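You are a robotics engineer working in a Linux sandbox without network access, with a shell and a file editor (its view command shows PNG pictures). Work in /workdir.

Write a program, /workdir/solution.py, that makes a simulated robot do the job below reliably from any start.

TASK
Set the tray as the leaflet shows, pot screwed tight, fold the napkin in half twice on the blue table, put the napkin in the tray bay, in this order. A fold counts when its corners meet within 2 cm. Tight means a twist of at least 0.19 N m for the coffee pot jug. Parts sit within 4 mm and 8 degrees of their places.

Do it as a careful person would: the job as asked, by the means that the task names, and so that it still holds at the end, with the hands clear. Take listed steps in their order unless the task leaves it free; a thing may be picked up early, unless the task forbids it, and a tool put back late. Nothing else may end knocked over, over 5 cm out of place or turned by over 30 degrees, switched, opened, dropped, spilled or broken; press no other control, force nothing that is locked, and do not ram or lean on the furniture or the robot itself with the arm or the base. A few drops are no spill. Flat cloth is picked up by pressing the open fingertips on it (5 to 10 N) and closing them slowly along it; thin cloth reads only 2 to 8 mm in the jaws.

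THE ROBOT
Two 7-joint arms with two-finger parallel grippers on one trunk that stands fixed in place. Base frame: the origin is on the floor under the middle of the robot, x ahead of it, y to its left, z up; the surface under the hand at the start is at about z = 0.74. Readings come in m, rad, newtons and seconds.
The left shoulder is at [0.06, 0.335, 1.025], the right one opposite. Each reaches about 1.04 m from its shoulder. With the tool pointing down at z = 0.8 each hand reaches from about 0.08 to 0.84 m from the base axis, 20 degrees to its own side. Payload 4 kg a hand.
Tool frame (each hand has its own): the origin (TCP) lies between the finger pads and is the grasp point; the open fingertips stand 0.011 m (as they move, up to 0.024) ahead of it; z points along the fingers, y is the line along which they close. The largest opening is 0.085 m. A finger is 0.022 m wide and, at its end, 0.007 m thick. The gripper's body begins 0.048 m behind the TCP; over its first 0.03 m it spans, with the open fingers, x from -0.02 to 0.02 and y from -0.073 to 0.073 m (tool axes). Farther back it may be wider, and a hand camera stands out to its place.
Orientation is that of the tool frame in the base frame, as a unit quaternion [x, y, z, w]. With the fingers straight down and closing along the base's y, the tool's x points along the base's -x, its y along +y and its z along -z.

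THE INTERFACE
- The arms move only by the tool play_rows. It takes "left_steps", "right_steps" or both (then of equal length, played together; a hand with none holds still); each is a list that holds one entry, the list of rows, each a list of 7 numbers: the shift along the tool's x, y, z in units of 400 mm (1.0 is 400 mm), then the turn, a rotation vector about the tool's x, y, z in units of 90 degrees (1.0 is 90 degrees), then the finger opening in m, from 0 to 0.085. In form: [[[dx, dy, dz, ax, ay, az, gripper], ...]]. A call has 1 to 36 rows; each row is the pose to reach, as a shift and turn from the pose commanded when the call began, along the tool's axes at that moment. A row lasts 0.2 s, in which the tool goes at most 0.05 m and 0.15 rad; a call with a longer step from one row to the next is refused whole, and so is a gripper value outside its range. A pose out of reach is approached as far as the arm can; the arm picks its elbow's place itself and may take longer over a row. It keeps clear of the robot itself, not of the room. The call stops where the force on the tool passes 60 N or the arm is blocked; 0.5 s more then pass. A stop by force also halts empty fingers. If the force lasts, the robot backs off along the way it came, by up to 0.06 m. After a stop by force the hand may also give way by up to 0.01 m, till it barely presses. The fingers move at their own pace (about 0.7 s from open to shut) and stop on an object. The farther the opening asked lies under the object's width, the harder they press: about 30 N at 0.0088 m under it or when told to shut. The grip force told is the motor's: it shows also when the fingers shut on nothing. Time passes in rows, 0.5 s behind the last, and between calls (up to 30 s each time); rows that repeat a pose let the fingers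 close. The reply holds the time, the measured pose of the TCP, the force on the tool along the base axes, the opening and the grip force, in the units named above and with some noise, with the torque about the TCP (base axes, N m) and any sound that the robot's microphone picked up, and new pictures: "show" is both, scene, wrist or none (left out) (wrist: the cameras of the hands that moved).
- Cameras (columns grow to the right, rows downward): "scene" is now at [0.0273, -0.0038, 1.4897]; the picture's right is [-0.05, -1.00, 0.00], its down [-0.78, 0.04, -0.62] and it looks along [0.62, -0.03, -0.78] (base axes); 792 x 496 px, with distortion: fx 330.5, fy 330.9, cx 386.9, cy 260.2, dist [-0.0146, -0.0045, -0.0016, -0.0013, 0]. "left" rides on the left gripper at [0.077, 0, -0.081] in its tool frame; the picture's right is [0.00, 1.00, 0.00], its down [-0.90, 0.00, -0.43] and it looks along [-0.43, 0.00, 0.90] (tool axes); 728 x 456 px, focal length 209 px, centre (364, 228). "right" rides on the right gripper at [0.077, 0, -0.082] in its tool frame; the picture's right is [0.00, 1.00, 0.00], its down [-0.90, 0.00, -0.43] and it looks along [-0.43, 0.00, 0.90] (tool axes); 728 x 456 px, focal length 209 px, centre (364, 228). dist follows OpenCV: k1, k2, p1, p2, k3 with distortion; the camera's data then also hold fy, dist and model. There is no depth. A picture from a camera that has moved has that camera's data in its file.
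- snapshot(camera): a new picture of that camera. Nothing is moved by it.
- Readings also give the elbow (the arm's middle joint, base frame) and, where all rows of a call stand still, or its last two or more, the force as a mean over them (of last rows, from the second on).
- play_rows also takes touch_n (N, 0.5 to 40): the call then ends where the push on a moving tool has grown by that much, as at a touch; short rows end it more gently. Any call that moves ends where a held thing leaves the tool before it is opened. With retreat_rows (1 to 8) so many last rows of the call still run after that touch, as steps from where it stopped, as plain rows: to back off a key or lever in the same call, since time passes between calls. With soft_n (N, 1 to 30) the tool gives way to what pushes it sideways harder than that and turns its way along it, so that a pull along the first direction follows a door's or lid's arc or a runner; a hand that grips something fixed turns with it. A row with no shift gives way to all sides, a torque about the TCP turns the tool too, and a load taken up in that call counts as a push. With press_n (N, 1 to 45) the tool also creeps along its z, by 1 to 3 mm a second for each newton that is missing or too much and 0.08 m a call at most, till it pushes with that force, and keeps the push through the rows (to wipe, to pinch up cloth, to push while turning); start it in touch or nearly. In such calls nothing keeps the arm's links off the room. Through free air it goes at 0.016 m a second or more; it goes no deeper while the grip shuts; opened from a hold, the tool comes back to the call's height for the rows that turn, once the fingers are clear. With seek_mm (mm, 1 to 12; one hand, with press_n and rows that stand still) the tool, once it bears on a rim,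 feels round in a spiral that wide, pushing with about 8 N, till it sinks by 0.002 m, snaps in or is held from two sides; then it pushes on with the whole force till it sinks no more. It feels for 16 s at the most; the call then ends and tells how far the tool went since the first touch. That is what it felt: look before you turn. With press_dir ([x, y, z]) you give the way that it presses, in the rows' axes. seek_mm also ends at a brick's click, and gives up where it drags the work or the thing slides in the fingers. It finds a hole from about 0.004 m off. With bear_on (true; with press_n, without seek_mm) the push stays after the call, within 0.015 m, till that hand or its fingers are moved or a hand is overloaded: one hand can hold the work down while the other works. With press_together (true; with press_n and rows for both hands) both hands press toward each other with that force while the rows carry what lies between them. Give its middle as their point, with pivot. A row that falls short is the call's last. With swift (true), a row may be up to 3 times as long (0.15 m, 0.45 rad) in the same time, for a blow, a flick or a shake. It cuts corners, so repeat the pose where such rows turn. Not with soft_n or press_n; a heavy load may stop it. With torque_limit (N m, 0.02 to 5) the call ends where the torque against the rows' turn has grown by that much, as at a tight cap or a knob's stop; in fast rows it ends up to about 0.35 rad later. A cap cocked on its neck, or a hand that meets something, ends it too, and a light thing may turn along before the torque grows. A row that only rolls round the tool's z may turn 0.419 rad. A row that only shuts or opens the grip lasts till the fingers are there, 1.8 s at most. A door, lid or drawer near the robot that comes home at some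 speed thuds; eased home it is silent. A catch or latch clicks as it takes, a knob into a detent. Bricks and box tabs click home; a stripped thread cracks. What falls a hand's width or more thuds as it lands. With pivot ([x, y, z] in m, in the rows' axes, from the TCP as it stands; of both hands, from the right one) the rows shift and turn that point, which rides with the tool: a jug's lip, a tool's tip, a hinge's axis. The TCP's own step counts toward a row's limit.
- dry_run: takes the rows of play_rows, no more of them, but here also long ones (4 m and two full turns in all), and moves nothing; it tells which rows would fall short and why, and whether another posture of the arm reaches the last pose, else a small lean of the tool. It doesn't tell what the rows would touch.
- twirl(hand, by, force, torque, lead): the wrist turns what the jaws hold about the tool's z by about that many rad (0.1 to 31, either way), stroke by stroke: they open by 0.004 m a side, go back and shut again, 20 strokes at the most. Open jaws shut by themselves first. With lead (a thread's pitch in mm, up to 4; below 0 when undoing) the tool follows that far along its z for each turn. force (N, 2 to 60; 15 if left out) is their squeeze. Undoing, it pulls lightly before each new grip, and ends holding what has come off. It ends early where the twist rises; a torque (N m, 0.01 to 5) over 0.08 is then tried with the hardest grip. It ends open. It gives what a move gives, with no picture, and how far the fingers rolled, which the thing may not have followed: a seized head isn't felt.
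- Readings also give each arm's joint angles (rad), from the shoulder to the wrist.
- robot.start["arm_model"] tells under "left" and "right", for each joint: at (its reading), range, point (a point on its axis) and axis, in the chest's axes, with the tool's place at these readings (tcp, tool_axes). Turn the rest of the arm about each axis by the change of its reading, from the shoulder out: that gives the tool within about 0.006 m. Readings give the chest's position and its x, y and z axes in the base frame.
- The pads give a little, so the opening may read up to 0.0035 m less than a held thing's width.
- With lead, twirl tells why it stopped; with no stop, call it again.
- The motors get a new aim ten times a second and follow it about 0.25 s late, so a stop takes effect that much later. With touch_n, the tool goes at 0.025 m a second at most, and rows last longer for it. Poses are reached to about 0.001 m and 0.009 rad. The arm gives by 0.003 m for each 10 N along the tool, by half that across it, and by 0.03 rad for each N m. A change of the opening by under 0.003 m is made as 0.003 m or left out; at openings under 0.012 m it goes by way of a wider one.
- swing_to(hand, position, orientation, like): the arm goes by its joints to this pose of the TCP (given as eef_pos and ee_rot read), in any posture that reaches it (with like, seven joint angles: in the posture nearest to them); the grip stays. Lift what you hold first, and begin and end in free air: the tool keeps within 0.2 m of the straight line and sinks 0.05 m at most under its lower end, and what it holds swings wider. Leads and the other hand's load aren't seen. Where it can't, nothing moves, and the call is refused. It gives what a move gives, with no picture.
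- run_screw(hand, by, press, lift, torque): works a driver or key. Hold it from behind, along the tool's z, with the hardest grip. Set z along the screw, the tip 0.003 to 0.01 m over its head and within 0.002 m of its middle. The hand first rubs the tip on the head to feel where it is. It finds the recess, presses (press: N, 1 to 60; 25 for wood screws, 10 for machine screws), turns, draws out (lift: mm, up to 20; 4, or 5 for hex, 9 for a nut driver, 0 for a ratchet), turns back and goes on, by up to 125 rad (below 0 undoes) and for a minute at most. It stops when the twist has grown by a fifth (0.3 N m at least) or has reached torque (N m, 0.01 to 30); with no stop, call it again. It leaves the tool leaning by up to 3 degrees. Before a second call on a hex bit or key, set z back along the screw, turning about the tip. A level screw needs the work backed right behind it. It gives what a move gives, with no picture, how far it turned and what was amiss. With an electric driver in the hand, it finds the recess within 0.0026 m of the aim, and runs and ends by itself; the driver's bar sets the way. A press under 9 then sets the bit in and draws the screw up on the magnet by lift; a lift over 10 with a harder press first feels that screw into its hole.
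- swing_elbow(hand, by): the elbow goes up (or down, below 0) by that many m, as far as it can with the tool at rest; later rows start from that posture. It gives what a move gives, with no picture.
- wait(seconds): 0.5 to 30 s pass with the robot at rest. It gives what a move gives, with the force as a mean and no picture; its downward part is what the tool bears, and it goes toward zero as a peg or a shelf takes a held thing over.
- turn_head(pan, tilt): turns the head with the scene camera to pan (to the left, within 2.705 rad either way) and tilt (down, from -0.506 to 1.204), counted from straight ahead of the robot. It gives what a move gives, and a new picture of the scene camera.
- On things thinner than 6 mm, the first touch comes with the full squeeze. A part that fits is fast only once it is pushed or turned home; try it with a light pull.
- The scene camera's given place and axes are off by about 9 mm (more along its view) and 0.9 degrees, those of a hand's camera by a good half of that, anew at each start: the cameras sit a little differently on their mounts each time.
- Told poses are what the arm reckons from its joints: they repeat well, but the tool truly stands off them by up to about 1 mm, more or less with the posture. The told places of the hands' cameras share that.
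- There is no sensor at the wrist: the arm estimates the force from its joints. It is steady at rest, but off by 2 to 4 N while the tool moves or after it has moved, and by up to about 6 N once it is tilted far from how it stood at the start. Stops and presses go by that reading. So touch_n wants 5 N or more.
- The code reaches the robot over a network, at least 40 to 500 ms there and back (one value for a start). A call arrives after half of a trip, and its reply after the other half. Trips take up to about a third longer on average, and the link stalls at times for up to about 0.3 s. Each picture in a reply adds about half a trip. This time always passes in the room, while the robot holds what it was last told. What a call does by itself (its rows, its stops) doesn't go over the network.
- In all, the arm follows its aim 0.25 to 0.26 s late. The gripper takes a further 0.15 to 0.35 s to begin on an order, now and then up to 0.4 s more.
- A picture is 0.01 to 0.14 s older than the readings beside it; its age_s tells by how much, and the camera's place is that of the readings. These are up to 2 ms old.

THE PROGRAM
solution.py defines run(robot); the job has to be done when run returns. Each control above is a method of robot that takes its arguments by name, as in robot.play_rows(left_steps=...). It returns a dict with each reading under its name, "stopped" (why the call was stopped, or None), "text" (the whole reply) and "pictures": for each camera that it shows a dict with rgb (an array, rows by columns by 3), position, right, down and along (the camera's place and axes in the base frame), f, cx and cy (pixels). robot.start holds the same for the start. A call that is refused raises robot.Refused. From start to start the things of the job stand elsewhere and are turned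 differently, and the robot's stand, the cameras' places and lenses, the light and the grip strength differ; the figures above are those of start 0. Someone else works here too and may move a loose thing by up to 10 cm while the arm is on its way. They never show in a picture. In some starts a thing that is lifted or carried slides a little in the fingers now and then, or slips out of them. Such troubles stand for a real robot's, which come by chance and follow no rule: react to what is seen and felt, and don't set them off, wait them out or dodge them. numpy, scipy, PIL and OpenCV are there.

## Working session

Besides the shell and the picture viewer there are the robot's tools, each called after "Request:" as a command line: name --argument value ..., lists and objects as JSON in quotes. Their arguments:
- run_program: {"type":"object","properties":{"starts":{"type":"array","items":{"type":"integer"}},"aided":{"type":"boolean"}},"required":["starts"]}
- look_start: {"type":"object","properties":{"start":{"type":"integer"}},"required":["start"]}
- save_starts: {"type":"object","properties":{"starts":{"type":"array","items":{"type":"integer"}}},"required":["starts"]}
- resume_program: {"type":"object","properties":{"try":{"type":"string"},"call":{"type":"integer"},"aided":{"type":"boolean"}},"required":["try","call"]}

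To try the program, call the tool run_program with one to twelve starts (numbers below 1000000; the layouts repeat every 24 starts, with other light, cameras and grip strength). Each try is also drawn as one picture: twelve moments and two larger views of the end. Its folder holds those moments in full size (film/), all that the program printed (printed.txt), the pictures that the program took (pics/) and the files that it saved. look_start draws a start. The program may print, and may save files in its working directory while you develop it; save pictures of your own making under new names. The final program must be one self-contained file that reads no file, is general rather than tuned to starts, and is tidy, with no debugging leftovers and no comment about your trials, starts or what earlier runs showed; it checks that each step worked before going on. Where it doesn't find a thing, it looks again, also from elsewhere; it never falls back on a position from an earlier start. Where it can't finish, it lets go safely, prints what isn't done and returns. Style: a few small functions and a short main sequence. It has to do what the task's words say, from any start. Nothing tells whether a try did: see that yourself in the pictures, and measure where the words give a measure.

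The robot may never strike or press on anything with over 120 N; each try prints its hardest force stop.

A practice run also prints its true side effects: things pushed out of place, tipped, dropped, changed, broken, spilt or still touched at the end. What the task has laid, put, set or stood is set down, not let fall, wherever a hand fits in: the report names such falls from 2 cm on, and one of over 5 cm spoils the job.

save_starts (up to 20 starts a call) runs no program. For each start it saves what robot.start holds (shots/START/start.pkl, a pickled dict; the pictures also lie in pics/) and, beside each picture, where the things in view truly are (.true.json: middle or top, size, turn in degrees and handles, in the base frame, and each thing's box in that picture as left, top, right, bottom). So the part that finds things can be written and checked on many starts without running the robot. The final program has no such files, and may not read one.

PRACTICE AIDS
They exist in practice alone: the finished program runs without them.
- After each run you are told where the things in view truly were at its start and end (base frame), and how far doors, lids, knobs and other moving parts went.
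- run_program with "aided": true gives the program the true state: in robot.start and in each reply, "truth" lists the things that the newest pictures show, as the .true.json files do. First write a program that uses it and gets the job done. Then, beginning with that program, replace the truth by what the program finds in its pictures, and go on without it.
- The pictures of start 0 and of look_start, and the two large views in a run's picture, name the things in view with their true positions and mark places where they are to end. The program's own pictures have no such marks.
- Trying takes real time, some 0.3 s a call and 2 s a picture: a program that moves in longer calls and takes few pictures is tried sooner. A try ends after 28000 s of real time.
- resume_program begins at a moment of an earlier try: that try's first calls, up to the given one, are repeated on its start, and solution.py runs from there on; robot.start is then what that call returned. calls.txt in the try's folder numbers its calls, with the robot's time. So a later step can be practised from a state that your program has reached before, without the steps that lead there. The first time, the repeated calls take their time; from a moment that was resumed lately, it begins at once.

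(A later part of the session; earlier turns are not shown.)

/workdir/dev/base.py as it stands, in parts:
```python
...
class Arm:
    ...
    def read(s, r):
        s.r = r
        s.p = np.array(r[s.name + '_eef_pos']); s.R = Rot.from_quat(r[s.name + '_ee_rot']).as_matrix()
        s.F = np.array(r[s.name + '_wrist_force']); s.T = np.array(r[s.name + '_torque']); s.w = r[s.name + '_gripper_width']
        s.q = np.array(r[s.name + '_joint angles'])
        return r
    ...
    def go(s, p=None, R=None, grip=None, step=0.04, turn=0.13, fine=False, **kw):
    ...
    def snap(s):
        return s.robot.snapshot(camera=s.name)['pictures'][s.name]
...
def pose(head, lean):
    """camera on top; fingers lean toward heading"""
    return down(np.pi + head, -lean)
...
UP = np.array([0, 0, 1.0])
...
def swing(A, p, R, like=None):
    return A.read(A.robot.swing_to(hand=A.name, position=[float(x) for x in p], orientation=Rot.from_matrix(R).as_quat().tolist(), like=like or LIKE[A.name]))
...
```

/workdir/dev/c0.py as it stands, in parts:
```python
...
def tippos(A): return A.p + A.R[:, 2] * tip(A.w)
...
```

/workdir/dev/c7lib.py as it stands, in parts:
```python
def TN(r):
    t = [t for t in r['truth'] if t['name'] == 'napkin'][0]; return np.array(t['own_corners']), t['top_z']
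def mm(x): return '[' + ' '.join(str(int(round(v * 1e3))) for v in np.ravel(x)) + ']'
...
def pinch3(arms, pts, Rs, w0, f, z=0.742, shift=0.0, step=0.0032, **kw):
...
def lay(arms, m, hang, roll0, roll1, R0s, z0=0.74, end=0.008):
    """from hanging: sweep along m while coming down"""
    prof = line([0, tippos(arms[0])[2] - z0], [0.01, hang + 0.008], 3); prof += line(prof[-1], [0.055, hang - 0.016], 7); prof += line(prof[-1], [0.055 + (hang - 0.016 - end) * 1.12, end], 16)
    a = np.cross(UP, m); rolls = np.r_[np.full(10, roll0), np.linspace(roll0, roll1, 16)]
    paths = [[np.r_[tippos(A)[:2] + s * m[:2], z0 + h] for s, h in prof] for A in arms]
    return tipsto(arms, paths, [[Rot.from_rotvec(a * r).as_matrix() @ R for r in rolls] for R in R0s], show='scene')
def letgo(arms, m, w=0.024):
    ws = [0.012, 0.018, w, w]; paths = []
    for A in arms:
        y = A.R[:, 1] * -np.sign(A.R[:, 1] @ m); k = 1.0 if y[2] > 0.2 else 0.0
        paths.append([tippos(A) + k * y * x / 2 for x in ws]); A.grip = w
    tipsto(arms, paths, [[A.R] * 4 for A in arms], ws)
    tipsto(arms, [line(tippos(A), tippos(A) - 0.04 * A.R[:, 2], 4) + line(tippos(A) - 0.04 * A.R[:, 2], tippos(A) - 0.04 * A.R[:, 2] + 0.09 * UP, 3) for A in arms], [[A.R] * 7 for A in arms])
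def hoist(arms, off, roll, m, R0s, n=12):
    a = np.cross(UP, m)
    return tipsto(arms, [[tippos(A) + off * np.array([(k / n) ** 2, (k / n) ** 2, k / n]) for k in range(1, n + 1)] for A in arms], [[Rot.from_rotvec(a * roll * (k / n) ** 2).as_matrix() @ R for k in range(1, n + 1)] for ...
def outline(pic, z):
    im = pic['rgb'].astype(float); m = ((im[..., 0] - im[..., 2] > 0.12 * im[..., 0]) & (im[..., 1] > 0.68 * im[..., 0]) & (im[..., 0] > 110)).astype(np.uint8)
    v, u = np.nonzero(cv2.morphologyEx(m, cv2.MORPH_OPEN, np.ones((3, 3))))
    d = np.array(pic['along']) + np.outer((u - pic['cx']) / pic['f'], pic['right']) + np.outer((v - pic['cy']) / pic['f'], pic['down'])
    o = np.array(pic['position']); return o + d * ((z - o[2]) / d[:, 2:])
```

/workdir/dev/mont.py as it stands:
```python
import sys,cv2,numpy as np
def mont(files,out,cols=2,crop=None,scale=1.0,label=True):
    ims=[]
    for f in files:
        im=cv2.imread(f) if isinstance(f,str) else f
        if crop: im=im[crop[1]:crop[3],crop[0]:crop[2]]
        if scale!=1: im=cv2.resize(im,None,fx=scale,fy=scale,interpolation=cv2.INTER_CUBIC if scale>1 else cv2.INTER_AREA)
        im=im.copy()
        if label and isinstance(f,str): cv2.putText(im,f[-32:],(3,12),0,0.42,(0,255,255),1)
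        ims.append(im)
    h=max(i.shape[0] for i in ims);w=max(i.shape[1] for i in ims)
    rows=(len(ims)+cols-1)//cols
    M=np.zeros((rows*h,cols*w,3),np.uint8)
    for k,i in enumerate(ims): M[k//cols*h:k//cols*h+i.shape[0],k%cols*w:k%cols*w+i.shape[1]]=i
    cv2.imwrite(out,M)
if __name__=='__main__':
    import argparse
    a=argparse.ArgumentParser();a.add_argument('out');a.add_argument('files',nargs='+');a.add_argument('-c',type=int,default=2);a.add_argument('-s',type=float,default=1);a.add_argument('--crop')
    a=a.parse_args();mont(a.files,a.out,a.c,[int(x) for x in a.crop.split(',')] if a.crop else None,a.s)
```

```bash
cd /workdir; cat dev/base.py; echo -------; cat dev/c0.py; echo -------; cat dev/c7lib.py; echo ------; cat dev/c7.py
```

```text
import numpy as np, cv2, pickle
from scipy.spatial.transform import Rotation as Rot

def down(yaw=0.0, lean=0.0):
    """Tool axes: fingers down, camera on the -x side, turned by yaw about z; lean tips the fingers away from the camera's side."""
    R0 = np.diag([-1.0, 1.0, -1.0])
    return Rot.from_euler('z', yaw).as_matrix() @ Rot.from_euler('y', -lean).as_matrix() @ R0

class Arm:
    def __init__(s, robot, name):
        s.robot, s.name = robot, name
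        s.grip = 0.085
        s.read(robot.start)
    def read(s, r):
        s.r = r
        s.p = np.array(r[s.name + '_eef_pos']); s.R = Rot.from_quat(r[s.name + '_ee_rot']).as_matrix()
        s.F = np.array(r[s.name + '_wrist_force']); s.T = np.array(r[s.name + '_torque']); s.w = r[s.name + '_gripper_width']
        s.q = np.array(r[s.name + '_joint angles'])
        return r
    def rows(s, p=None, R=None, grip=None, step=0.04, turn=0.13, n=None):
        p = s.p if p is None else np.array(p, float); R = s.R if R is None else R
        if grip is not None: s.grip = grip
        d = s.R.T @ (p - s.p); a = Rot.from_matrix(s.R.T @ R).as_rotvec()
        n = n or max(1, int(np.ceil(max(np.linalg.norm(d) / step, np.linalg.norm(a) / turn))))
        return [[*(d * k / n / 0.4), *(a * k / n / (np.pi / 2)), s.grip] for k in range(1, n + 1)]
    def play(s, rows, **kw):
        return s.read(s.robot.play_rows(**{s.name + '_steps': [[[float(x) for x in r] for r in rows]]}, **kw))
    def go(s, p=None, R=None, grip=None, step=0.04, turn=0.13, fine=False, **kw):
        p = s.p if p is None else np.array(p, float); R = s.R if R is None else R
        for _ in range(5):
            rows = s.rows(p, R, grip, step, turn)
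            r = s.play(rows[:36], **kw)
            if len(rows) <= 36 or r['stopped']: break
        if fine and not r['stopped']:
            r = s.play(s.rows(p, R))
        return r
    def snap(s):
        return s.robot.snapshot(camera=s.name)['pictures'][s.name]
    def st(s):
        return f"{s.name} p={np.round(s.p,4)} F={np.round(s.F,1)} T={np.round(s.T,3)} w={s.w:.4f} q={np.round(s.q,2)} stop={s.r['stopped']}"

def truth(r, name):
    return [t for t in r['truth'] if t['name'] == name]

def pose(head, lean):
    """camera on top; fingers lean toward heading"""
    return down(np.pi + head, -lean)
def tip(w): return 0.024 - (0.057 - np.sqrt(0.057**2 - max(w/2 - 0.0063, 0)**2))
def at(pt, R, w, depth): return np.array(pt, float) - R[:, 2] * (tip(w) - depth)
def heading(arm, p): return np.arctan2(p[1] - (0.335 if arm.name == 'left' else -0.335), p[0] - 0.06)
def look(robot):
    r = robot.snapshot(camera='scene'); return r
def tell(r, *names):
    for t in r['truth']:
        if any(n in t['name'] for n in names): print('   ', t['name'], t.get('centre'), 'yaw', t.get('yaw'), 'tilt', t.get('tilt'), t.get('foot_top_z'), {k: v for k, v in t.items() if k not in ('name','centre','yaw','tilt','foot_top_z','size','box')})
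UP = np.array([0, 0, 1.0])
def flip(A):
    s = 1 if A.name == 'left' else -1
    A.go([0.45, 0.35 * s, 1.0], down(1.5 * s)); A.go([0.45, 0.35 * s, 1.0], down(3.0 * s, -0.3))
LIKE = {'right': [-0.3, 0.8, -1.0, 1.5, 0.8, 1.0, -0.7], 'left': [-0.3, 0.8, -1.0, 1.5, 0.8, 1.0, -0.7]}
def swing(A, p, R, like=None):
    return A.read(A.robot.swing_to(hand=A.name, position=[float(x) for x in p], orientation=Rot.from_matrix(R).as_quat().tolist(), like=like or LIKE[A.name]))
def find(robot, A, name, near):
    r = robot.snapshot(camera=A.name); c = [t for t in r['truth'] if t['name'] == name]
    t = min(c, key=lambda t: np.linalg.norm(np.array(t['centre'][:2]) - near[:2])); p = np.array(t['centre'][:2])
    if 'jug' in name: y = np.radians(t['yaw']); p = p - 0.010 * np.array([np.cos(y), np.sin(y)])
    return p
-------
def nap(robot, cam='scene'):
    r = robot.snapshot(camera=cam); t = [t for t in r['truth'] if t['name'] == 'napkin'][0]
    print('   nap', {k: v for k, v in t.items() if k not in ('name', 'box', 'corners')}); return np.array(t['own_corners'])
def pinch(A, xy, R, w0=0.04, f=7, n=8):
    p = at([*xy, 0.742], R, w0, 0) + 0.011 * abs(R[2, 0]) * UP
    A.go(p + 0.04 * UP, R, grip=w0); A.go(p + 0.006 * UP, R, fine=True)
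    A.go(p - 0.008 * UP, R, step=0.003, touch_n=5); print(' touch', A.st())
    rows = [[0] * 6 + [w0]] * 2 + [[0] * 6 + [w0 * (1 - k / n)] for k in range(1, n + 1)] + [[0] * 7] * 2
    A.grip = 0; A.play(rows, press_n=f, press_dir=(-A.R.T @ UP).tolist()); print(' pinched', A.st(), A.r[A.name + '_grip_force'])
def path(A, pts, Rs=None, **kw):
    rows = []
    for i, p in enumerate(pts):
        R = A.R if Rs is None else Rs[i]
        rows.append([*(A.R.T @ (p - A.p) / 0.4), *(Rot.from_matrix(A.R.T @ R).as_rotvec() / (np.pi / 2)), A.grip])
    return A.play(rows, **kw)
def mk(A, pts, Rs=None, grips=None):
    return [[*map(float, A.R.T @ (p - A.p) / 0.4), *map(float, Rot.from_matrix(A.R.T @ (A.R if Rs is None else Rs[i])).as_rotvec() / (np.pi / 2)), float(A.grip if grips is None else grips[i])] for i, p in enumerate(pts)]
def both(arms, rows, **kw):
    r = arms[0].robot.play_rows(**{A.name + '_steps': [x] for A, x in zip(arms, rows)}, **kw)
    for A in arms: A.read(r)
    if r['stopped']: print('STOP', r['stopped'])
    return r
def tippos(A): return A.p + A.R[:, 2] * tip(A.w)
def carry2(arms, offs, rots=None, **kw):
    """fingertips follow the offsets; tools turn by rots (rotvec in base) about the tips"""
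    rows = []
    for A in arms:
        t = tippos(A); Rs = [A.R if rots is None else Rot.from_rotvec(rv).as_matrix() @ A.R for rv in (rots if rots is not None else offs)]
        rows.append(mk(A, [t + o - R[:, 2] * tip(A.w) for o, R in zip(offs, Rs)], Rs))
    return both(arms, rows, **kw)
def line(a, b, n): return [np.array(a, float) + (np.array(b, float) - a) * k / n for k in range(1, n + 1)]
def gaps(C): return np.round([np.linalg.norm(C[i] - C[(i + 1) % 4]) * 1e3 for i in range(4)] + [np.linalg.norm(C[0] - C[2]) * 1e3, np.linalg.norm(C[1] - C[3]) * 1e3])
def tnap(robot, cam='scene'):
    r = robot.snapshot(camera=cam); t = [t for t in r['truth'] if t['name'] == 'napkin'][0]
    return np.array(t['own_corners']), t
def pinch2(arms, pts, Rs, w0=0.045, f=8, n=10, z=0.742):
    ps = [at([*xy[:2], z], R, w0, 0) + 0.011 * abs(R[2, 0]) * UP for xy, R in zip(pts, Rs)]
    for A, p, R in zip(arms, ps, Rs): A.go(p + 0.04 * UP, R, grip=w0)
    for A in arms: A.grip = w0
    both(arms, [mk(A, line(A.p, p + 0.004 * UP, 3), [R] * 3) for A, p, R in zip(arms, ps, Rs)])
    both(arms, [mk(A, line(A.p, p + 0.000 * UP, 2), [R] * 2) for A, p, R in zip(arms, ps, Rs)])
    rows = [[0] * 6 + [w0]] * 4 + [[0] * 6 + [w0 * (1 - k / n)] for k in range(1, n + 1)] + [[0] * 7] * 2
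    for A in arms: A.grip = 0
    both(arms, [rows] * len(arms), press_n=f)
    return ' '.join(f"w={A.w*1e3:.1f} Fz={A.F[2]:.0f} z={A.p[2]:.4f}" for A in arms)
def laydown(arms, m, top=0.165):
    carry2(arms, line([0, 0, 0], top * UP - 0.03 * m, 12))
    offs = line([0, 0, 0], (0.135 - top) * UP + 0.02 * m, 5); offs += line(offs[-1], offs[-1] - 0.07 * UP + 0.08 * m, 9); offs += line(offs[-1], offs[-1] - 0.06 * UP + 0.065 * m, 9)
    carry2(arms, offs)
def release(arms, w=0.03, up=0.12):
    for X in arms: X.grip = w
    both(arms, [mk(X, [X.p]) for X in arms]); carry2(arms, line([0, 0, 0], up * UP, 5))
def fold1(robot, L, A):
    C = np.array([t for t in robot.start['truth'] if t['name'] == 'napkin'][0]['own_corners'])
    C = C[np.argsort(C[:, 1])]; a, b = C[2:].mean(0), C[:2].mean(0); e = a - b; e[2] = 0; e /= np.linalg.norm(e); n = np.array([e[1], -e[0], 0])
    h = np.arctan2(e[1], e[0])
    swing(A, [b[0], b[1] - 0.03, 0.9], pose(h, 0.2), like=[-0.3, 0.8, -1, 1.5, 0.8, 1, 0.8]); swing(L, [a[0], a[1], 0.9], pose(h - np.pi, 0), like=[-0.3, 0.8, -1, 1.5, 0.8, 1, 0.8])
    robot.turn_head(pan=0.4, tilt=0.9)
    s = pinch2([L, A], [a - 0.016 * e, b + 0.016 * e], [pose(h - np.pi, 0), pose(h, 0.15)])
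    laydown([L, A], -n); release([L, A]); C, t = tnap(robot); print('fold1', s, 'gaps', gaps(C), t['top_z'])
    return C
-------
def TN(r):
    t = [t for t in r['truth'] if t['name'] == 'napkin'][0]; return np.array(t['own_corners']), t['top_z']
def mm(x): return '[' + ' '.join(str(int(round(v * 1e3))) for v in np.ravel(x)) + ']'
def tipsto(arms, paths, Rs, grips=None, **kw):
    """paths[i]: fingertip points, Rs[i]: tool axes"""
    return both(arms, [mk(A, [t - R[:, 2] * tip(A.w if grips is None else grips[j]) for j, (t, R) in enumerate(zip(P, RR))], RR, grips) for A, P, RR in zip(arms, paths, Rs)], **kw)
def pinch3(arms, pts, Rs, w0, f, z=0.742, shift=0.0, step=0.0032, **kw):
    ps = [at([*xy[:2], z], R, w0, 0) + 0.011 * abs(R[2, 0]) * UP for xy, R in zip(pts, Rs)]
    for A, p, R in zip(arms, ps, Rs): A.go(p + 0.04 * UP, R, grip=w0)
    both(arms, [mk(A, line(A.p, p + 0.003 * UP, 3), [R] * 3) for A, p, R in zip(arms, ps, Rs)])
    both(arms, [mk(A, line(A.p, p, 1), [R]) for A, p, R in zip(arms, ps, Rs)])
    n = int((w0 - 0.012) / step); ws = [w0] * 4 + [w0 - (w0 - 0.012) * k / n for k in range(1, n + 1)] + [0.0] * 3
    rows = [[0, shift * (w0 - w) / 2 / 0.4, 0, 0, 0, 0, w] for w in ws]
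    for A in arms: A.grip = 0
    return both(arms, [rows] * len(arms), press_n=f, **kw)
def lay(arms, m, hang, roll0, roll1, R0s, z0=0.74, end=0.008):
    """from hanging: sweep along m while coming down"""
    prof = line([0, tippos(arms[0])[2] - z0], [0.01, hang + 0.008], 3); prof += line(prof[-1], [0.055, hang - 0.016], 7); prof += line(prof[-1], [0.055 + (hang - 0.016 - end) * 1.12, end], 16)
    a = np.cross(UP, m); rolls = np.r_[np.full(10, roll0), np.linspace(roll0, roll1, 16)]
    paths = [[np.r_[tippos(A)[:2] + s * m[:2], z0 + h] for s, h in prof] for A in arms]
    return tipsto(arms, paths, [[Rot.from_rotvec(a * r).as_matrix() @ R for r in rolls] for R in R0s], show='scene')
def letgo(arms, m, w=0.024):
    ws = [0.012, 0.018, w, w]; paths = []
    for A in arms:
        y = A.R[:, 1] * -np.sign(A.R[:, 1] @ m); k = 1.0 if y[2] > 0.2 else 0.0
        paths.append([tippos(A) + k * y * x / 2 for x in ws]); A.grip = w
    tipsto(arms, paths, [[A.R] * 4 for A in arms], ws)
    tipsto(arms, [line(tippos(A), tippos(A) - 0.04 * A.R[:, 2], 4) + line(tippos(A) - 0.04 * A.R[:, 2], tippos(A) - 0.04 * A.R[:, 2] + 0.09 * UP, 3) for A in arms], [[A.R] * 7 for A in arms])
def hoist(arms, off, roll, m, R0s, n=12):
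    a = np.cross(UP, m)
    return tipsto(arms, [[tippos(A) + off * np.array([(k / n) ** 2, (k / n) ** 2, k / n]) for k in range(1, n + 1)] for A in arms], [[Rot.from_rotvec(a * roll * (k / n) ** 2).as_matrix() @ R for k in range(1, n + 1)] for R in R0s], show='scene')
def outline(pic, z):
    im = pic['rgb'].astype(float); m = ((im[..., 0] - im[..., 2] > 0.12 * im[..., 0]) & (im[..., 1] > 0.68 * im[..., 0]) & (im[..., 0] > 110)).astype(np.uint8)
    v, u = np.nonzero(cv2.morphologyEx(m, cv2.MORPH_OPEN, np.ones((3, 3))))
    d = np.array(pic['along']) + np.outer((u - pic['cx']) / pic['f'], pic['right']) + np.outer((v - pic['cy']) / pic['f'], pic['down'])
    o = np.array(pic['position']); return o + d * ((z - o[2]) / d[:, 2:])
------
def run(robot):
    L, A = Arm(robot, 'left'), Arm(robot, 'right')
    g = np.random.default_rng(int(robot.start['pictures']['scene']['f'] * 1000))
    w1, w2, f2, ro, w3 = float(g.choice([0.04, 0.046, 0.056])), float(g.choice([0.044, 0.05, 0.056, 0.06])), float(g.choice([4, 7])), float(g.choice([0.15, 0.8])), float(g.choice([0.022, 0.034]))
    C, _ = TN(robot.start)
    a, b = (C[0] + C[3]) / 2, (C[1] + C[2]) / 2; e = a - b; e[2] = 0; e /= np.linalg.norm(e); n = np.array([e[1], -e[0], 0]); h = np.arctan2(e[1], e[0])
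    swing(A, [b[0], b[1] - 0.03, 0.9], pose(h, 0.2), like=[-0.3, 0.8, -1, 1.5, 0.8, 1, 0.8]); swing(L, [a[0], a[1], 0.9], pose(h - np.pi, 0), like=[-0.3, 0.8, -1, 1.5, 0.8, 1, 0.8])
    robot.turn_head(pan=0.4, tilt=0.9)
    arms, Rs = [L, A], [pose(h - np.pi, 0), pose(h, 0.1)]
    D, z = TN(pinch3(arms, [a - 0.016 * e, b + 0.016 * e], Rs, w1, 7, show='scene')); s = f"F1 w0={w1} ro={ro} w={mm([L.w*10, A.w*10])} mv={mm((D - C) @ n)}"
    D, z = TN(hoist(arms, 0.17 * UP + 0.04 * n - 0.045 * e, 0.15, -n, Rs)); s += f" w={mm([L.w*10, A.w*10])} hz={mm(D[:, 2] - 0.74)}"
    D, z = TN(lay(arms, -n, 0.15 - w1 / 2, 0.15, ro, Rs)); s += f" laid={mm(D[3] - D[0])}{mm(D[2] - D[1])}"
    letgo(arms, -n); L.go([0.7, 0.4, 0.93], pose(-2.0, 0.6)); C, z = TN(robot.snapshot(camera='left')); print(s, f"free={mm(C[3] - C[0])}{mm(C[2] - C[1])} top={z}")
    q = C.mean(0) - 0.075 * n; R = pose(h - np.pi / 2, 0.1)
    A.go(np.r_[q[:2] - [0.02, 0.05], 0.86], R)
    D, z = TN(pinch3([A], [q], [R], w2, f2, z=0.743, show='scene')); s = f"F2 w0={w2} f={f2} w={A.w*1e3:.1f} mv={mm((D - C) @ e)} legs={mm((D - A.p) @ e)}"
    D, z = TN(hoist([A], 0.165 * UP + 0.07 * e, 0.5, -e, [R])); s += f" w={A.w*1e3:.1f} hz={mm(D[:, 2] - 0.74)}"; L.snap()
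    if D[:, 2].min() < 0.745: print(s); return
    D, z = TN(lay([A], -e, 0.15 - w2 / 2, 0.5, ro, [R], end=0.01)); s += f" laid={mm((D - D.mean(0)) @ e)}"
    letgo([A], -e); A.go(tippos(A) * [1, 1, 0] + [0, 0.03, 0.9], R); L.snap(); r = robot.snapshot(camera='right'); C, z = TN(r); print(s, f"free={mm((C - C.mean(0)) @ e)}{mm((C - C.mean(0)) @ n)} top={z}")
    P = outline(r['pictures']['right'], 0.748); c = C.mean(0) - 0.075 * n; P = P[(abs((P - c) @ n) < 0.015) & (abs((P - c) @ e + 0.1) < 0.095)]
    d = np.percentile((P - c) @ e, 0.5); q = c + e * (d + w3 - 0.025)
    D, z = TN(pinch3([A], [q], [R], 0.05, 6, z=0.745, shift=np.sign(R[:, 1] @ e), show='scene')); s = f"F3 in={w3} len={mm(-d)} w={A.w*1e3:.1f} mv={mm((D - C) @ e)}"; L.snap()
    D, z = TN(hoist([A], 0.165 * UP + 0.17 * e, 0.5, -e, [R])); s += f" w={A.w*1e3:.1f} hz={mm(D[:, 2] - 0.74)}"; L.snap()
    if D[:, 2].min() < 0.745: print(s); return
    D, z = TN(lay([A], -e, -d - w3, 0.5, ro, [R], end=0.01)); s += f" laid={mm((D - D.mean(0)) @ e)}"
    letgo([A], -e); C, z = TN(robot.snapshot(camera='left')); print(s, f"free={mm((C - C.mean(0)) @ e)}{mm((C - C.mean(0)) @ n)} top={z}")
```

```bash
cd /workdir; for d in runs/022_*; do echo $d; cat $d/printed.txt | cut -c1-260; done; ls runs/022_start235/pics
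```

```text
runs/022_start235
F1 w0=0.056 ro=0.15 w=[31 72] mv=[29 25 -24 -24] w=[19 65] hz=[34 27 43 32] laid=[4 -13 1][-5 -12 0] free=[4 -13 1][-5 -12 0] top=0.762
F2 w0=0.044 f=4.0 w=4.1 mv=[-14 12 24 -18] legs=[144 -134 -134 127] w=3.6 hz=[14 19 27 37] laid=[14 6 -11 -10] free=[14 6 -11 -9][-2 -6 1 7] top=0.778
F3 in=0.022 len=[148] w=4.1 mv=[4 4 4 4] w=3.1 hz=[14 19 22 40] laid=[12 4 -3 -13] free=[12 4 -3 -13][-2 -5 -2 9] top=0.778
runs/022_start259
F1 w0=0.056 ro=0.8 w=[20 24] mv=[31 38 -26 -24] w=[20 24] hz=[34 46 48 33] laid=[64 -4 0][31 -44 0] free=[63 -2 0][35 -43 0] top=0.767
F2 w0=0.056 f=4.0 w=4.1 mv=[-5 24 29 -10] legs=[137 -96 -134 129] w=2.0 hz=[17 23 13 38] laid=[13 10 -13 -10] free=[14 10 -14 -10][7 -6 -27 25] top=0.769
F3 in=0.034 len=[158] w=3.2 mv=[3 2 1 3] w=2.0 hz=[1 1 15 14]
runs/022_start283
Traceback (most recent call last):
  File "solution.py", line 171, in run
    swing(A, [b[0], b[1] - 0.03, 0.9], pose(h, 0.2), like=[-0.3, 0.8, -1, 1.5, 0.8, 1, 0.8]); swing(L, [a[0], a[1], 0.9], pose(h - np.pi, 0), like=[-0.3, 0.8, -1, 1.5, 0.8, 1, 0.8])
    ~~~~~^^^^^^^^^^^^^^^^^^^^^^^^^^^^^^^^^^^^^^^^^^^^^^^^^^^^^^^^^^^^^^^^^^^^^^^^^^^^^^^^^^^
  File "solution.py", line 62, in swing
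    return A.read(A.robot.swing_to(hand=A.name, position=[float(x) for x in p], orientation=Rot.from_matrix(R).as_quat().tolist(), like=like or LIKE[A.name]))
                  ~~~~~~~~~~~~~~~~^^^^^^^^^^^^^^^^^^^^^^^^^^^^^^^^^^^^^^^^^^^^^^^^^^^^^^^^^^^^^^^^^^^^^^^^^^^^^^^^^^^^^^^^^^^^^^^^^^^^^^^^^^^^^^^^^^^^^^^^^^^
Refused: it found no way there; nothing moved
runs/022_start307
F1 w0=0.056 ro=0.15 w=[10 24] mv=[30 32 -30 -30] w=[10 24] hz=[30 49 47 49] laid=[-2 0 2][8 -1 0] free=[-2 -1 2][8 0 0] top=0.766
F2 w0=0.056 f=7.0 w=8.8 mv=[-11 13 17 -18] legs=[140 -139 -135 132] w=2.4 hz=[8 14 28 25] laid=[14 4 -16 -1] free=[14 5 -16 -2][-3 -6 5 4] top=0.778
F3 in=0.034 len=[156] w=3.2 mv=[-1 0 1 -2] w=2.8 hz=[12 17 13 28] laid=[7 0 0 -7] free=[7 -1 0 -6][-4 -18 13 10] top=0.769
runs/022_start331
F1 w0=0.046 ro=0.8 w=[22 25] mv=[19 21 -17 -20] w=[22 25] hz=[32 27 31 36] laid=[0 -7 1][-2 -5 0] free=[0 -7 1][-1 -5 0] top=0.756
F2 w0=0.056 f=4.0 w=8.3 mv=[-15 17 24 -19] legs=[140 -131 -130 129] w=8.6 hz=[1 1 40 32]
runs/022_start355
F1 w0=0.046 ro=0.15 w=[20 20] mv=[21 21 -17 -19] w=[20 20] hz=[34 28 31 36] laid=[4 -6 2][4 -6 0] free=[4 -6 2][4 -5 0] top=0.755
F2 w0=0.06 f=7.0 w=9.2 mv=[-11 19 21 -17] legs=[143 -130 -133 131] w=9.6 hz=[1 1 33 25]
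runs/022_start379
F1 w0=0.056 ro=0.8 w=[32 23] mv=[34 10 -27 -32] w=[32 20] hz=[47 9 43 49] laid=[4 -24 1][-28 -26 0] free=[4 -24 1][-28 -25 0] top=0.759
F2 w0=0.056 f=4.0 w=2.9 mv=[-2 23 25 -25] legs=[161 -116 -138 114] w=2.9 hz=[1 34 22 52]
runs/022_start403
F1 w0=0.04 ro=0.8 w=[24 24] mv=[20 18 -18 -19] w=[24 24] hz=[31 31 32 36] laid=[9 -9 1][2 -9 0] free=[10 -9 1][3 -9 0] top=0.755
F2 w0=0.044 f=4.0 w=3.2 mv=[-12 18 35 -19] legs=[144 -129 -121 127] w=3.2 hz=[15 21 14 34] laid=[12 5 -13 -4] free=[13 5 -13 -4][-2 -2 -5 9] top=0.774
F3 in=0.034 len=[137] w=4.0 mv=[18 20 31 4] w=3.6 hz=[7 17 15 44] laid=[21 2 -18 -5] free=[21 2 -19 -4][-15 17 13 -15] top=0.779
runs/022_start427
F1 w0=0.04 ro=0.15 w=[24 24] mv=[20 18 -17 -19] w=[24 24] hz=[30 30 30 35] laid=[-3 -4 2][3 -4 0] free=[-2 -4 2][3 -4 0] top=0.756
F2 w0=0.05 f=4.0 w=10.4 mv=[-16 16 22 -17] legs=[136 -135 -133 131] w=10.4 hz=[1 1 39 31]
runs/022_start451
F1 w0=0.056 ro=0.15 w=[21 32] mv=[31 35 -26 -25] w=[21 28] hz=[45 39 42 34] laid=[15 -18 1][3 -19 0] free=[16 -18 1][3 -18 0] top=0.766
F2 w0=0.056 f=7.0 w=10.3 mv=[-11 17 18 -12] legs=[148 -126 -143 129] w=10.3 hz=[1 1 17 36]
000_left.json
000_left.png
000_right.json
000_right.png
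000_scene.json
000_scene.png
004_scene.json
004_scene.png
010_scene.json
010_scene.png
011_scene.json
011_scene.png
012_scene.json
012_scene.png
017_left.json
017_left.png
023_scene.json
023_scene.png
024_scene.json
024_scene.png
025_left.json
025_left.png
026_scene.json
026_scene.png
031_left.json
031_left.png
032_right.json
032_right.png
036_scene.json
036_scene.png
037_left.json
037_left.png
038_scene.json
038_scene.png
039_left.json
039_left.png
040_scene.json
040_scene.png
043_left.json
043_left.png
```

```bash
cd /workdir; R=runs/022_start235/pics; python dev/mont.py v/m.png $R/017_left.png $R/025_left.png $R/031_left.png $R/032_right.png $R/037_left.png $R/039_left.png -c 3 -s 1.6 --crop 200,80,530,380
```

```text
(no output)
```

View /workdir/v/m.png

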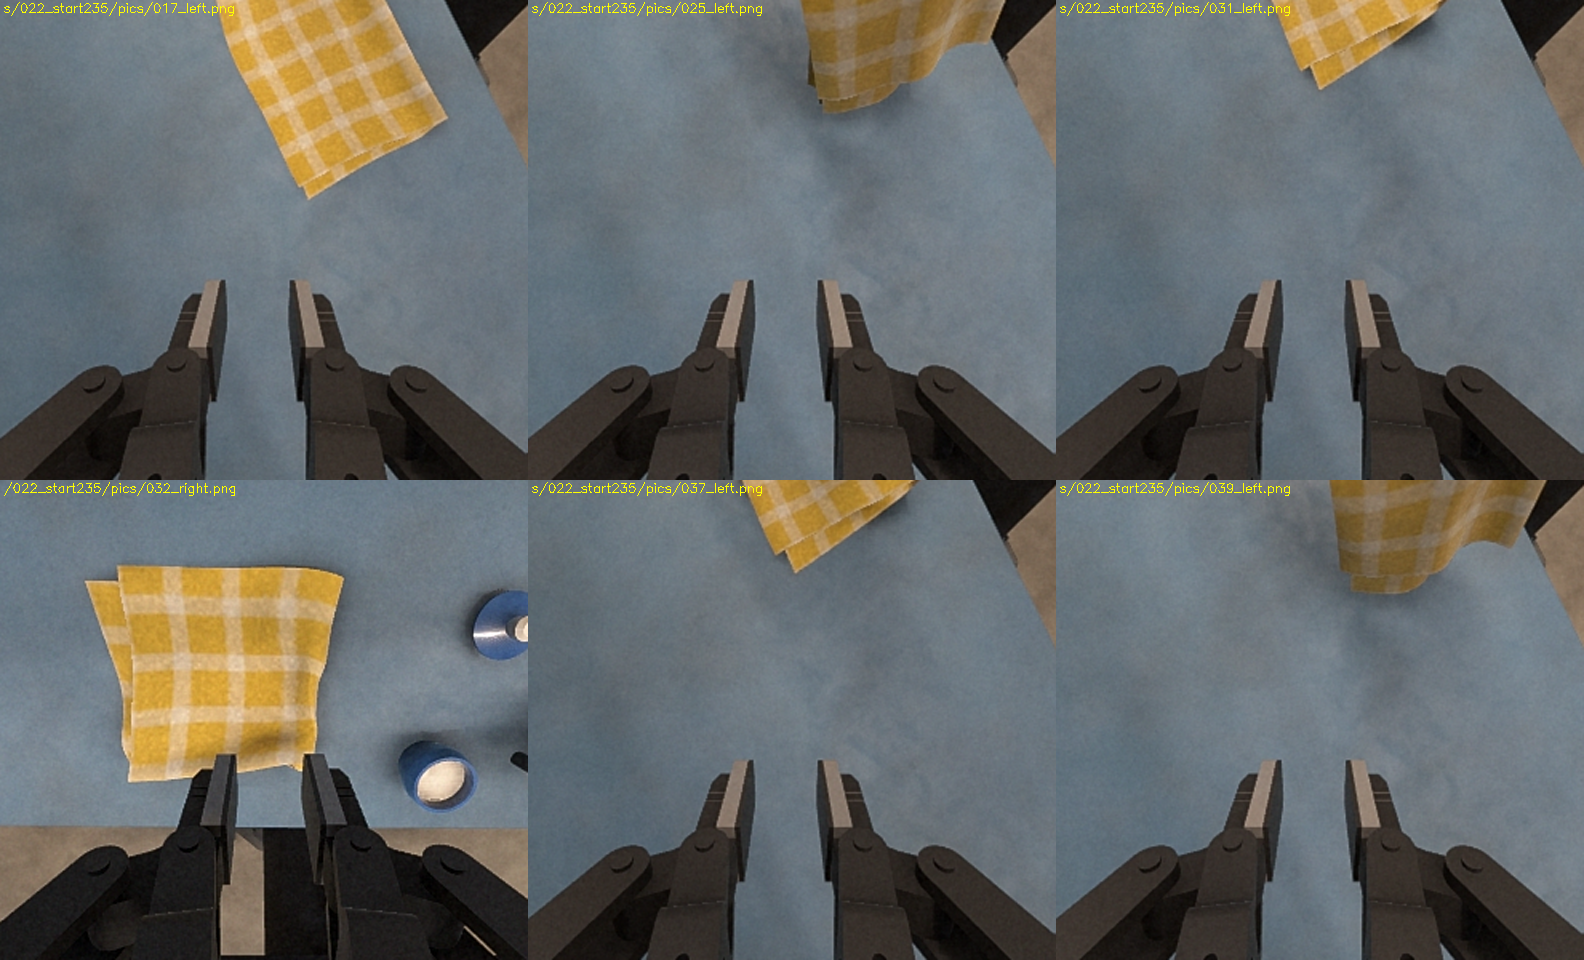

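```bash
cd /workdir; cat >> dev/c7lib.py <<'EOF'
def swing2(A, p, R, like):
    for k in range(4):
        try: return swing(A, np.array(p) + [0, 0, 0.02 * k], R, like=like)
        except A.robot.Refused: A.go(A.p + [0.0, 0.0, 0.02], Rot.from_euler('z', 0.3 * (1 if A.name == 'left' else -1)).as_matrix() @ A.R)
def spread(C): return int(round(1e3 * max(np.linalg.norm(a - b) for a in C for b in C)))
def rep(C, e, n): return f"S={spread(C)} e{mm((C - C.mean(0)) @ e)} n{mm((C - C.mean(0)) @ n)}"
def first(robot, L, A, w1=0.042):
    C, _ = TN(robot.start)
    a, b = (C[0] + C[3]) / 2, (C[1] + C[2]) / 2; e = a - b; e[2] = 0; e /= np.linalg.norm(e); n = np.array([e[1], -e[0], 0]); h = np.arctan2(e[1], e[0])
    swing2(A, [b[0], b[1] - 0.03, 0.9], pose(h, 0.2), [-0.3, 0.8, -1, 1.5, 0.8, 1, 0.8]); swing2(L, [a[0], a[1], 0.9], pose(h - np.pi, 0), [-0.3, 0.8, -1, 1.5, 0.8, 1, 0.8])
    robot.turn_head(pan=0.4, tilt=0.9)
    arms, Rs = [L, A], [pose(h - np.pi, 0), pose(h, 0.1)]
    pinch3(arms, [a - 0.016 * e, b + 0.016 * e], Rs, w1, 7); s = f"F1 w={mm([L.w*10, A.w*10])}"
    hoist(arms, 0.17 * UP + 0.04 * n - 0.045 * e, 0.15, -n, Rs)
    lay(arms, -n, 0.15 - w1 / 2, 0.15, 0.15, Rs)
    letgo(arms, -n); L.go([0.7, 0.3, 0.9], pose(-2.0, 0.7)); C, z = TN(robot.snapshot(camera='left')); print(s, f"{mm(C[3] - C[0])}{mm(C[2] - C[1])} top={z}")
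    return C, e, n, h
EOF
cat > dev/c8.py <<'EOF'
def run(robot):
    L, A = Arm(robot, 'left'), Arm(robot, 'right')
    g = np.random.default_rng(int(robot.start['pictures']['scene']['f'] * 1000))
    w2, f2, d2 = float(g.choice([0.036, 0.042])), float(g.choice([5, 8])), float(g.choice([0.02, 0.035, 0.05]))
    C, e, n, h = first(robot, L, A)
    q = C.mean(0) - d2 * n; R = pose(h - np.pi / 2, 0.05)
    A.go(np.r_[q[:2] - [0.02, 0.05], 0.86], R)
    D, z = TN(pinch3([A], [q], [R], w2, f2, z=0.743, show='scene')); s = f"F2 d={d2} w0={w2} f={f2} w={A.w*1e3:.1f} legs={mm((D - A.p) @ e)}"
    D, z = TN(hoist([A], 0.18 * UP + 0.07 * e, 0.15, -e, [R])); s += f" w={A.w*1e3:.1f} hz={mm(D[:, 2] - 0.74)} Sh={spread(D)}"; L.snap()
    if D[:, 2].min() < 0.745: print(s); return
    D, z = TN(lay([A], -e, 0.16 - w2 / 2, 0.15, 0.6, [R], end=0.01))
    letgo([A], -e); A.go(tippos(A) * [1, 1, 0] + [0, 0.03, 0.9], R); r = robot.snapshot(camera='right'); C, z = TN(r); print(s, rep(C, e, n), z)
    P = outline(r['pictures']['right'], 0.748); P = P[np.linalg.norm(P - C.mean(0), axis=1) < 0.24]
    m = -(e + n) / np.sqrt(2); k = P @ m; c = P[k > np.percentile(k, 99.8)].mean(0); m = c - C.mean(0); m[2] = 0; ln = np.linalg.norm(m); m /= ln
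    R = pose(np.arctan2(m[1], m[0]) + np.pi / 2, 0.0); q = c - m * (0.032 - 0.0275)
    D, z = TN(pinch3([A], [q], [R], 0.055, 6, z=0.745, shift=np.sign(R[:, 1] @ -m), show='scene')); s = f"F3 len={mm(ln)} w={A.w*1e3:.1f} S={spread(D)}"
    D, z = TN(hoist([A], 0.225 * UP - 0.2 * m, 0.15, m, [R])); s += f" w={A.w*1e3:.1f} hz={mm(D[:, 2] - 0.74)} Sh={spread(D)}"; L.snap()
    if D[:, 2].min() < 0.745: print(s); return
    D, z = TN(lay([A], m, ln - 0.025, 0.15, 0.7, [R], end=0.01))
    letgo([A], m); A.go(tippos(A) * [1, 1, 0] - 0.08 * m + [0, 0.0, 0.9]); C, z = TN(robot.snapshot(camera='right')); print(s, rep(C, m, np.cross(UP, m)), z)
EOF
cat dev/base.py dev/c0.py dev/c7lib.py dev/c8.py > solution.py; python -c "import ast;ast.parse(open('solution.py').read())"; python -c "print([19+24*k for k in range(19,31)])"
```

```text
[475, 499, 523, 547, 571, 595, 619, 643, 667, 691, 715, 739]
```

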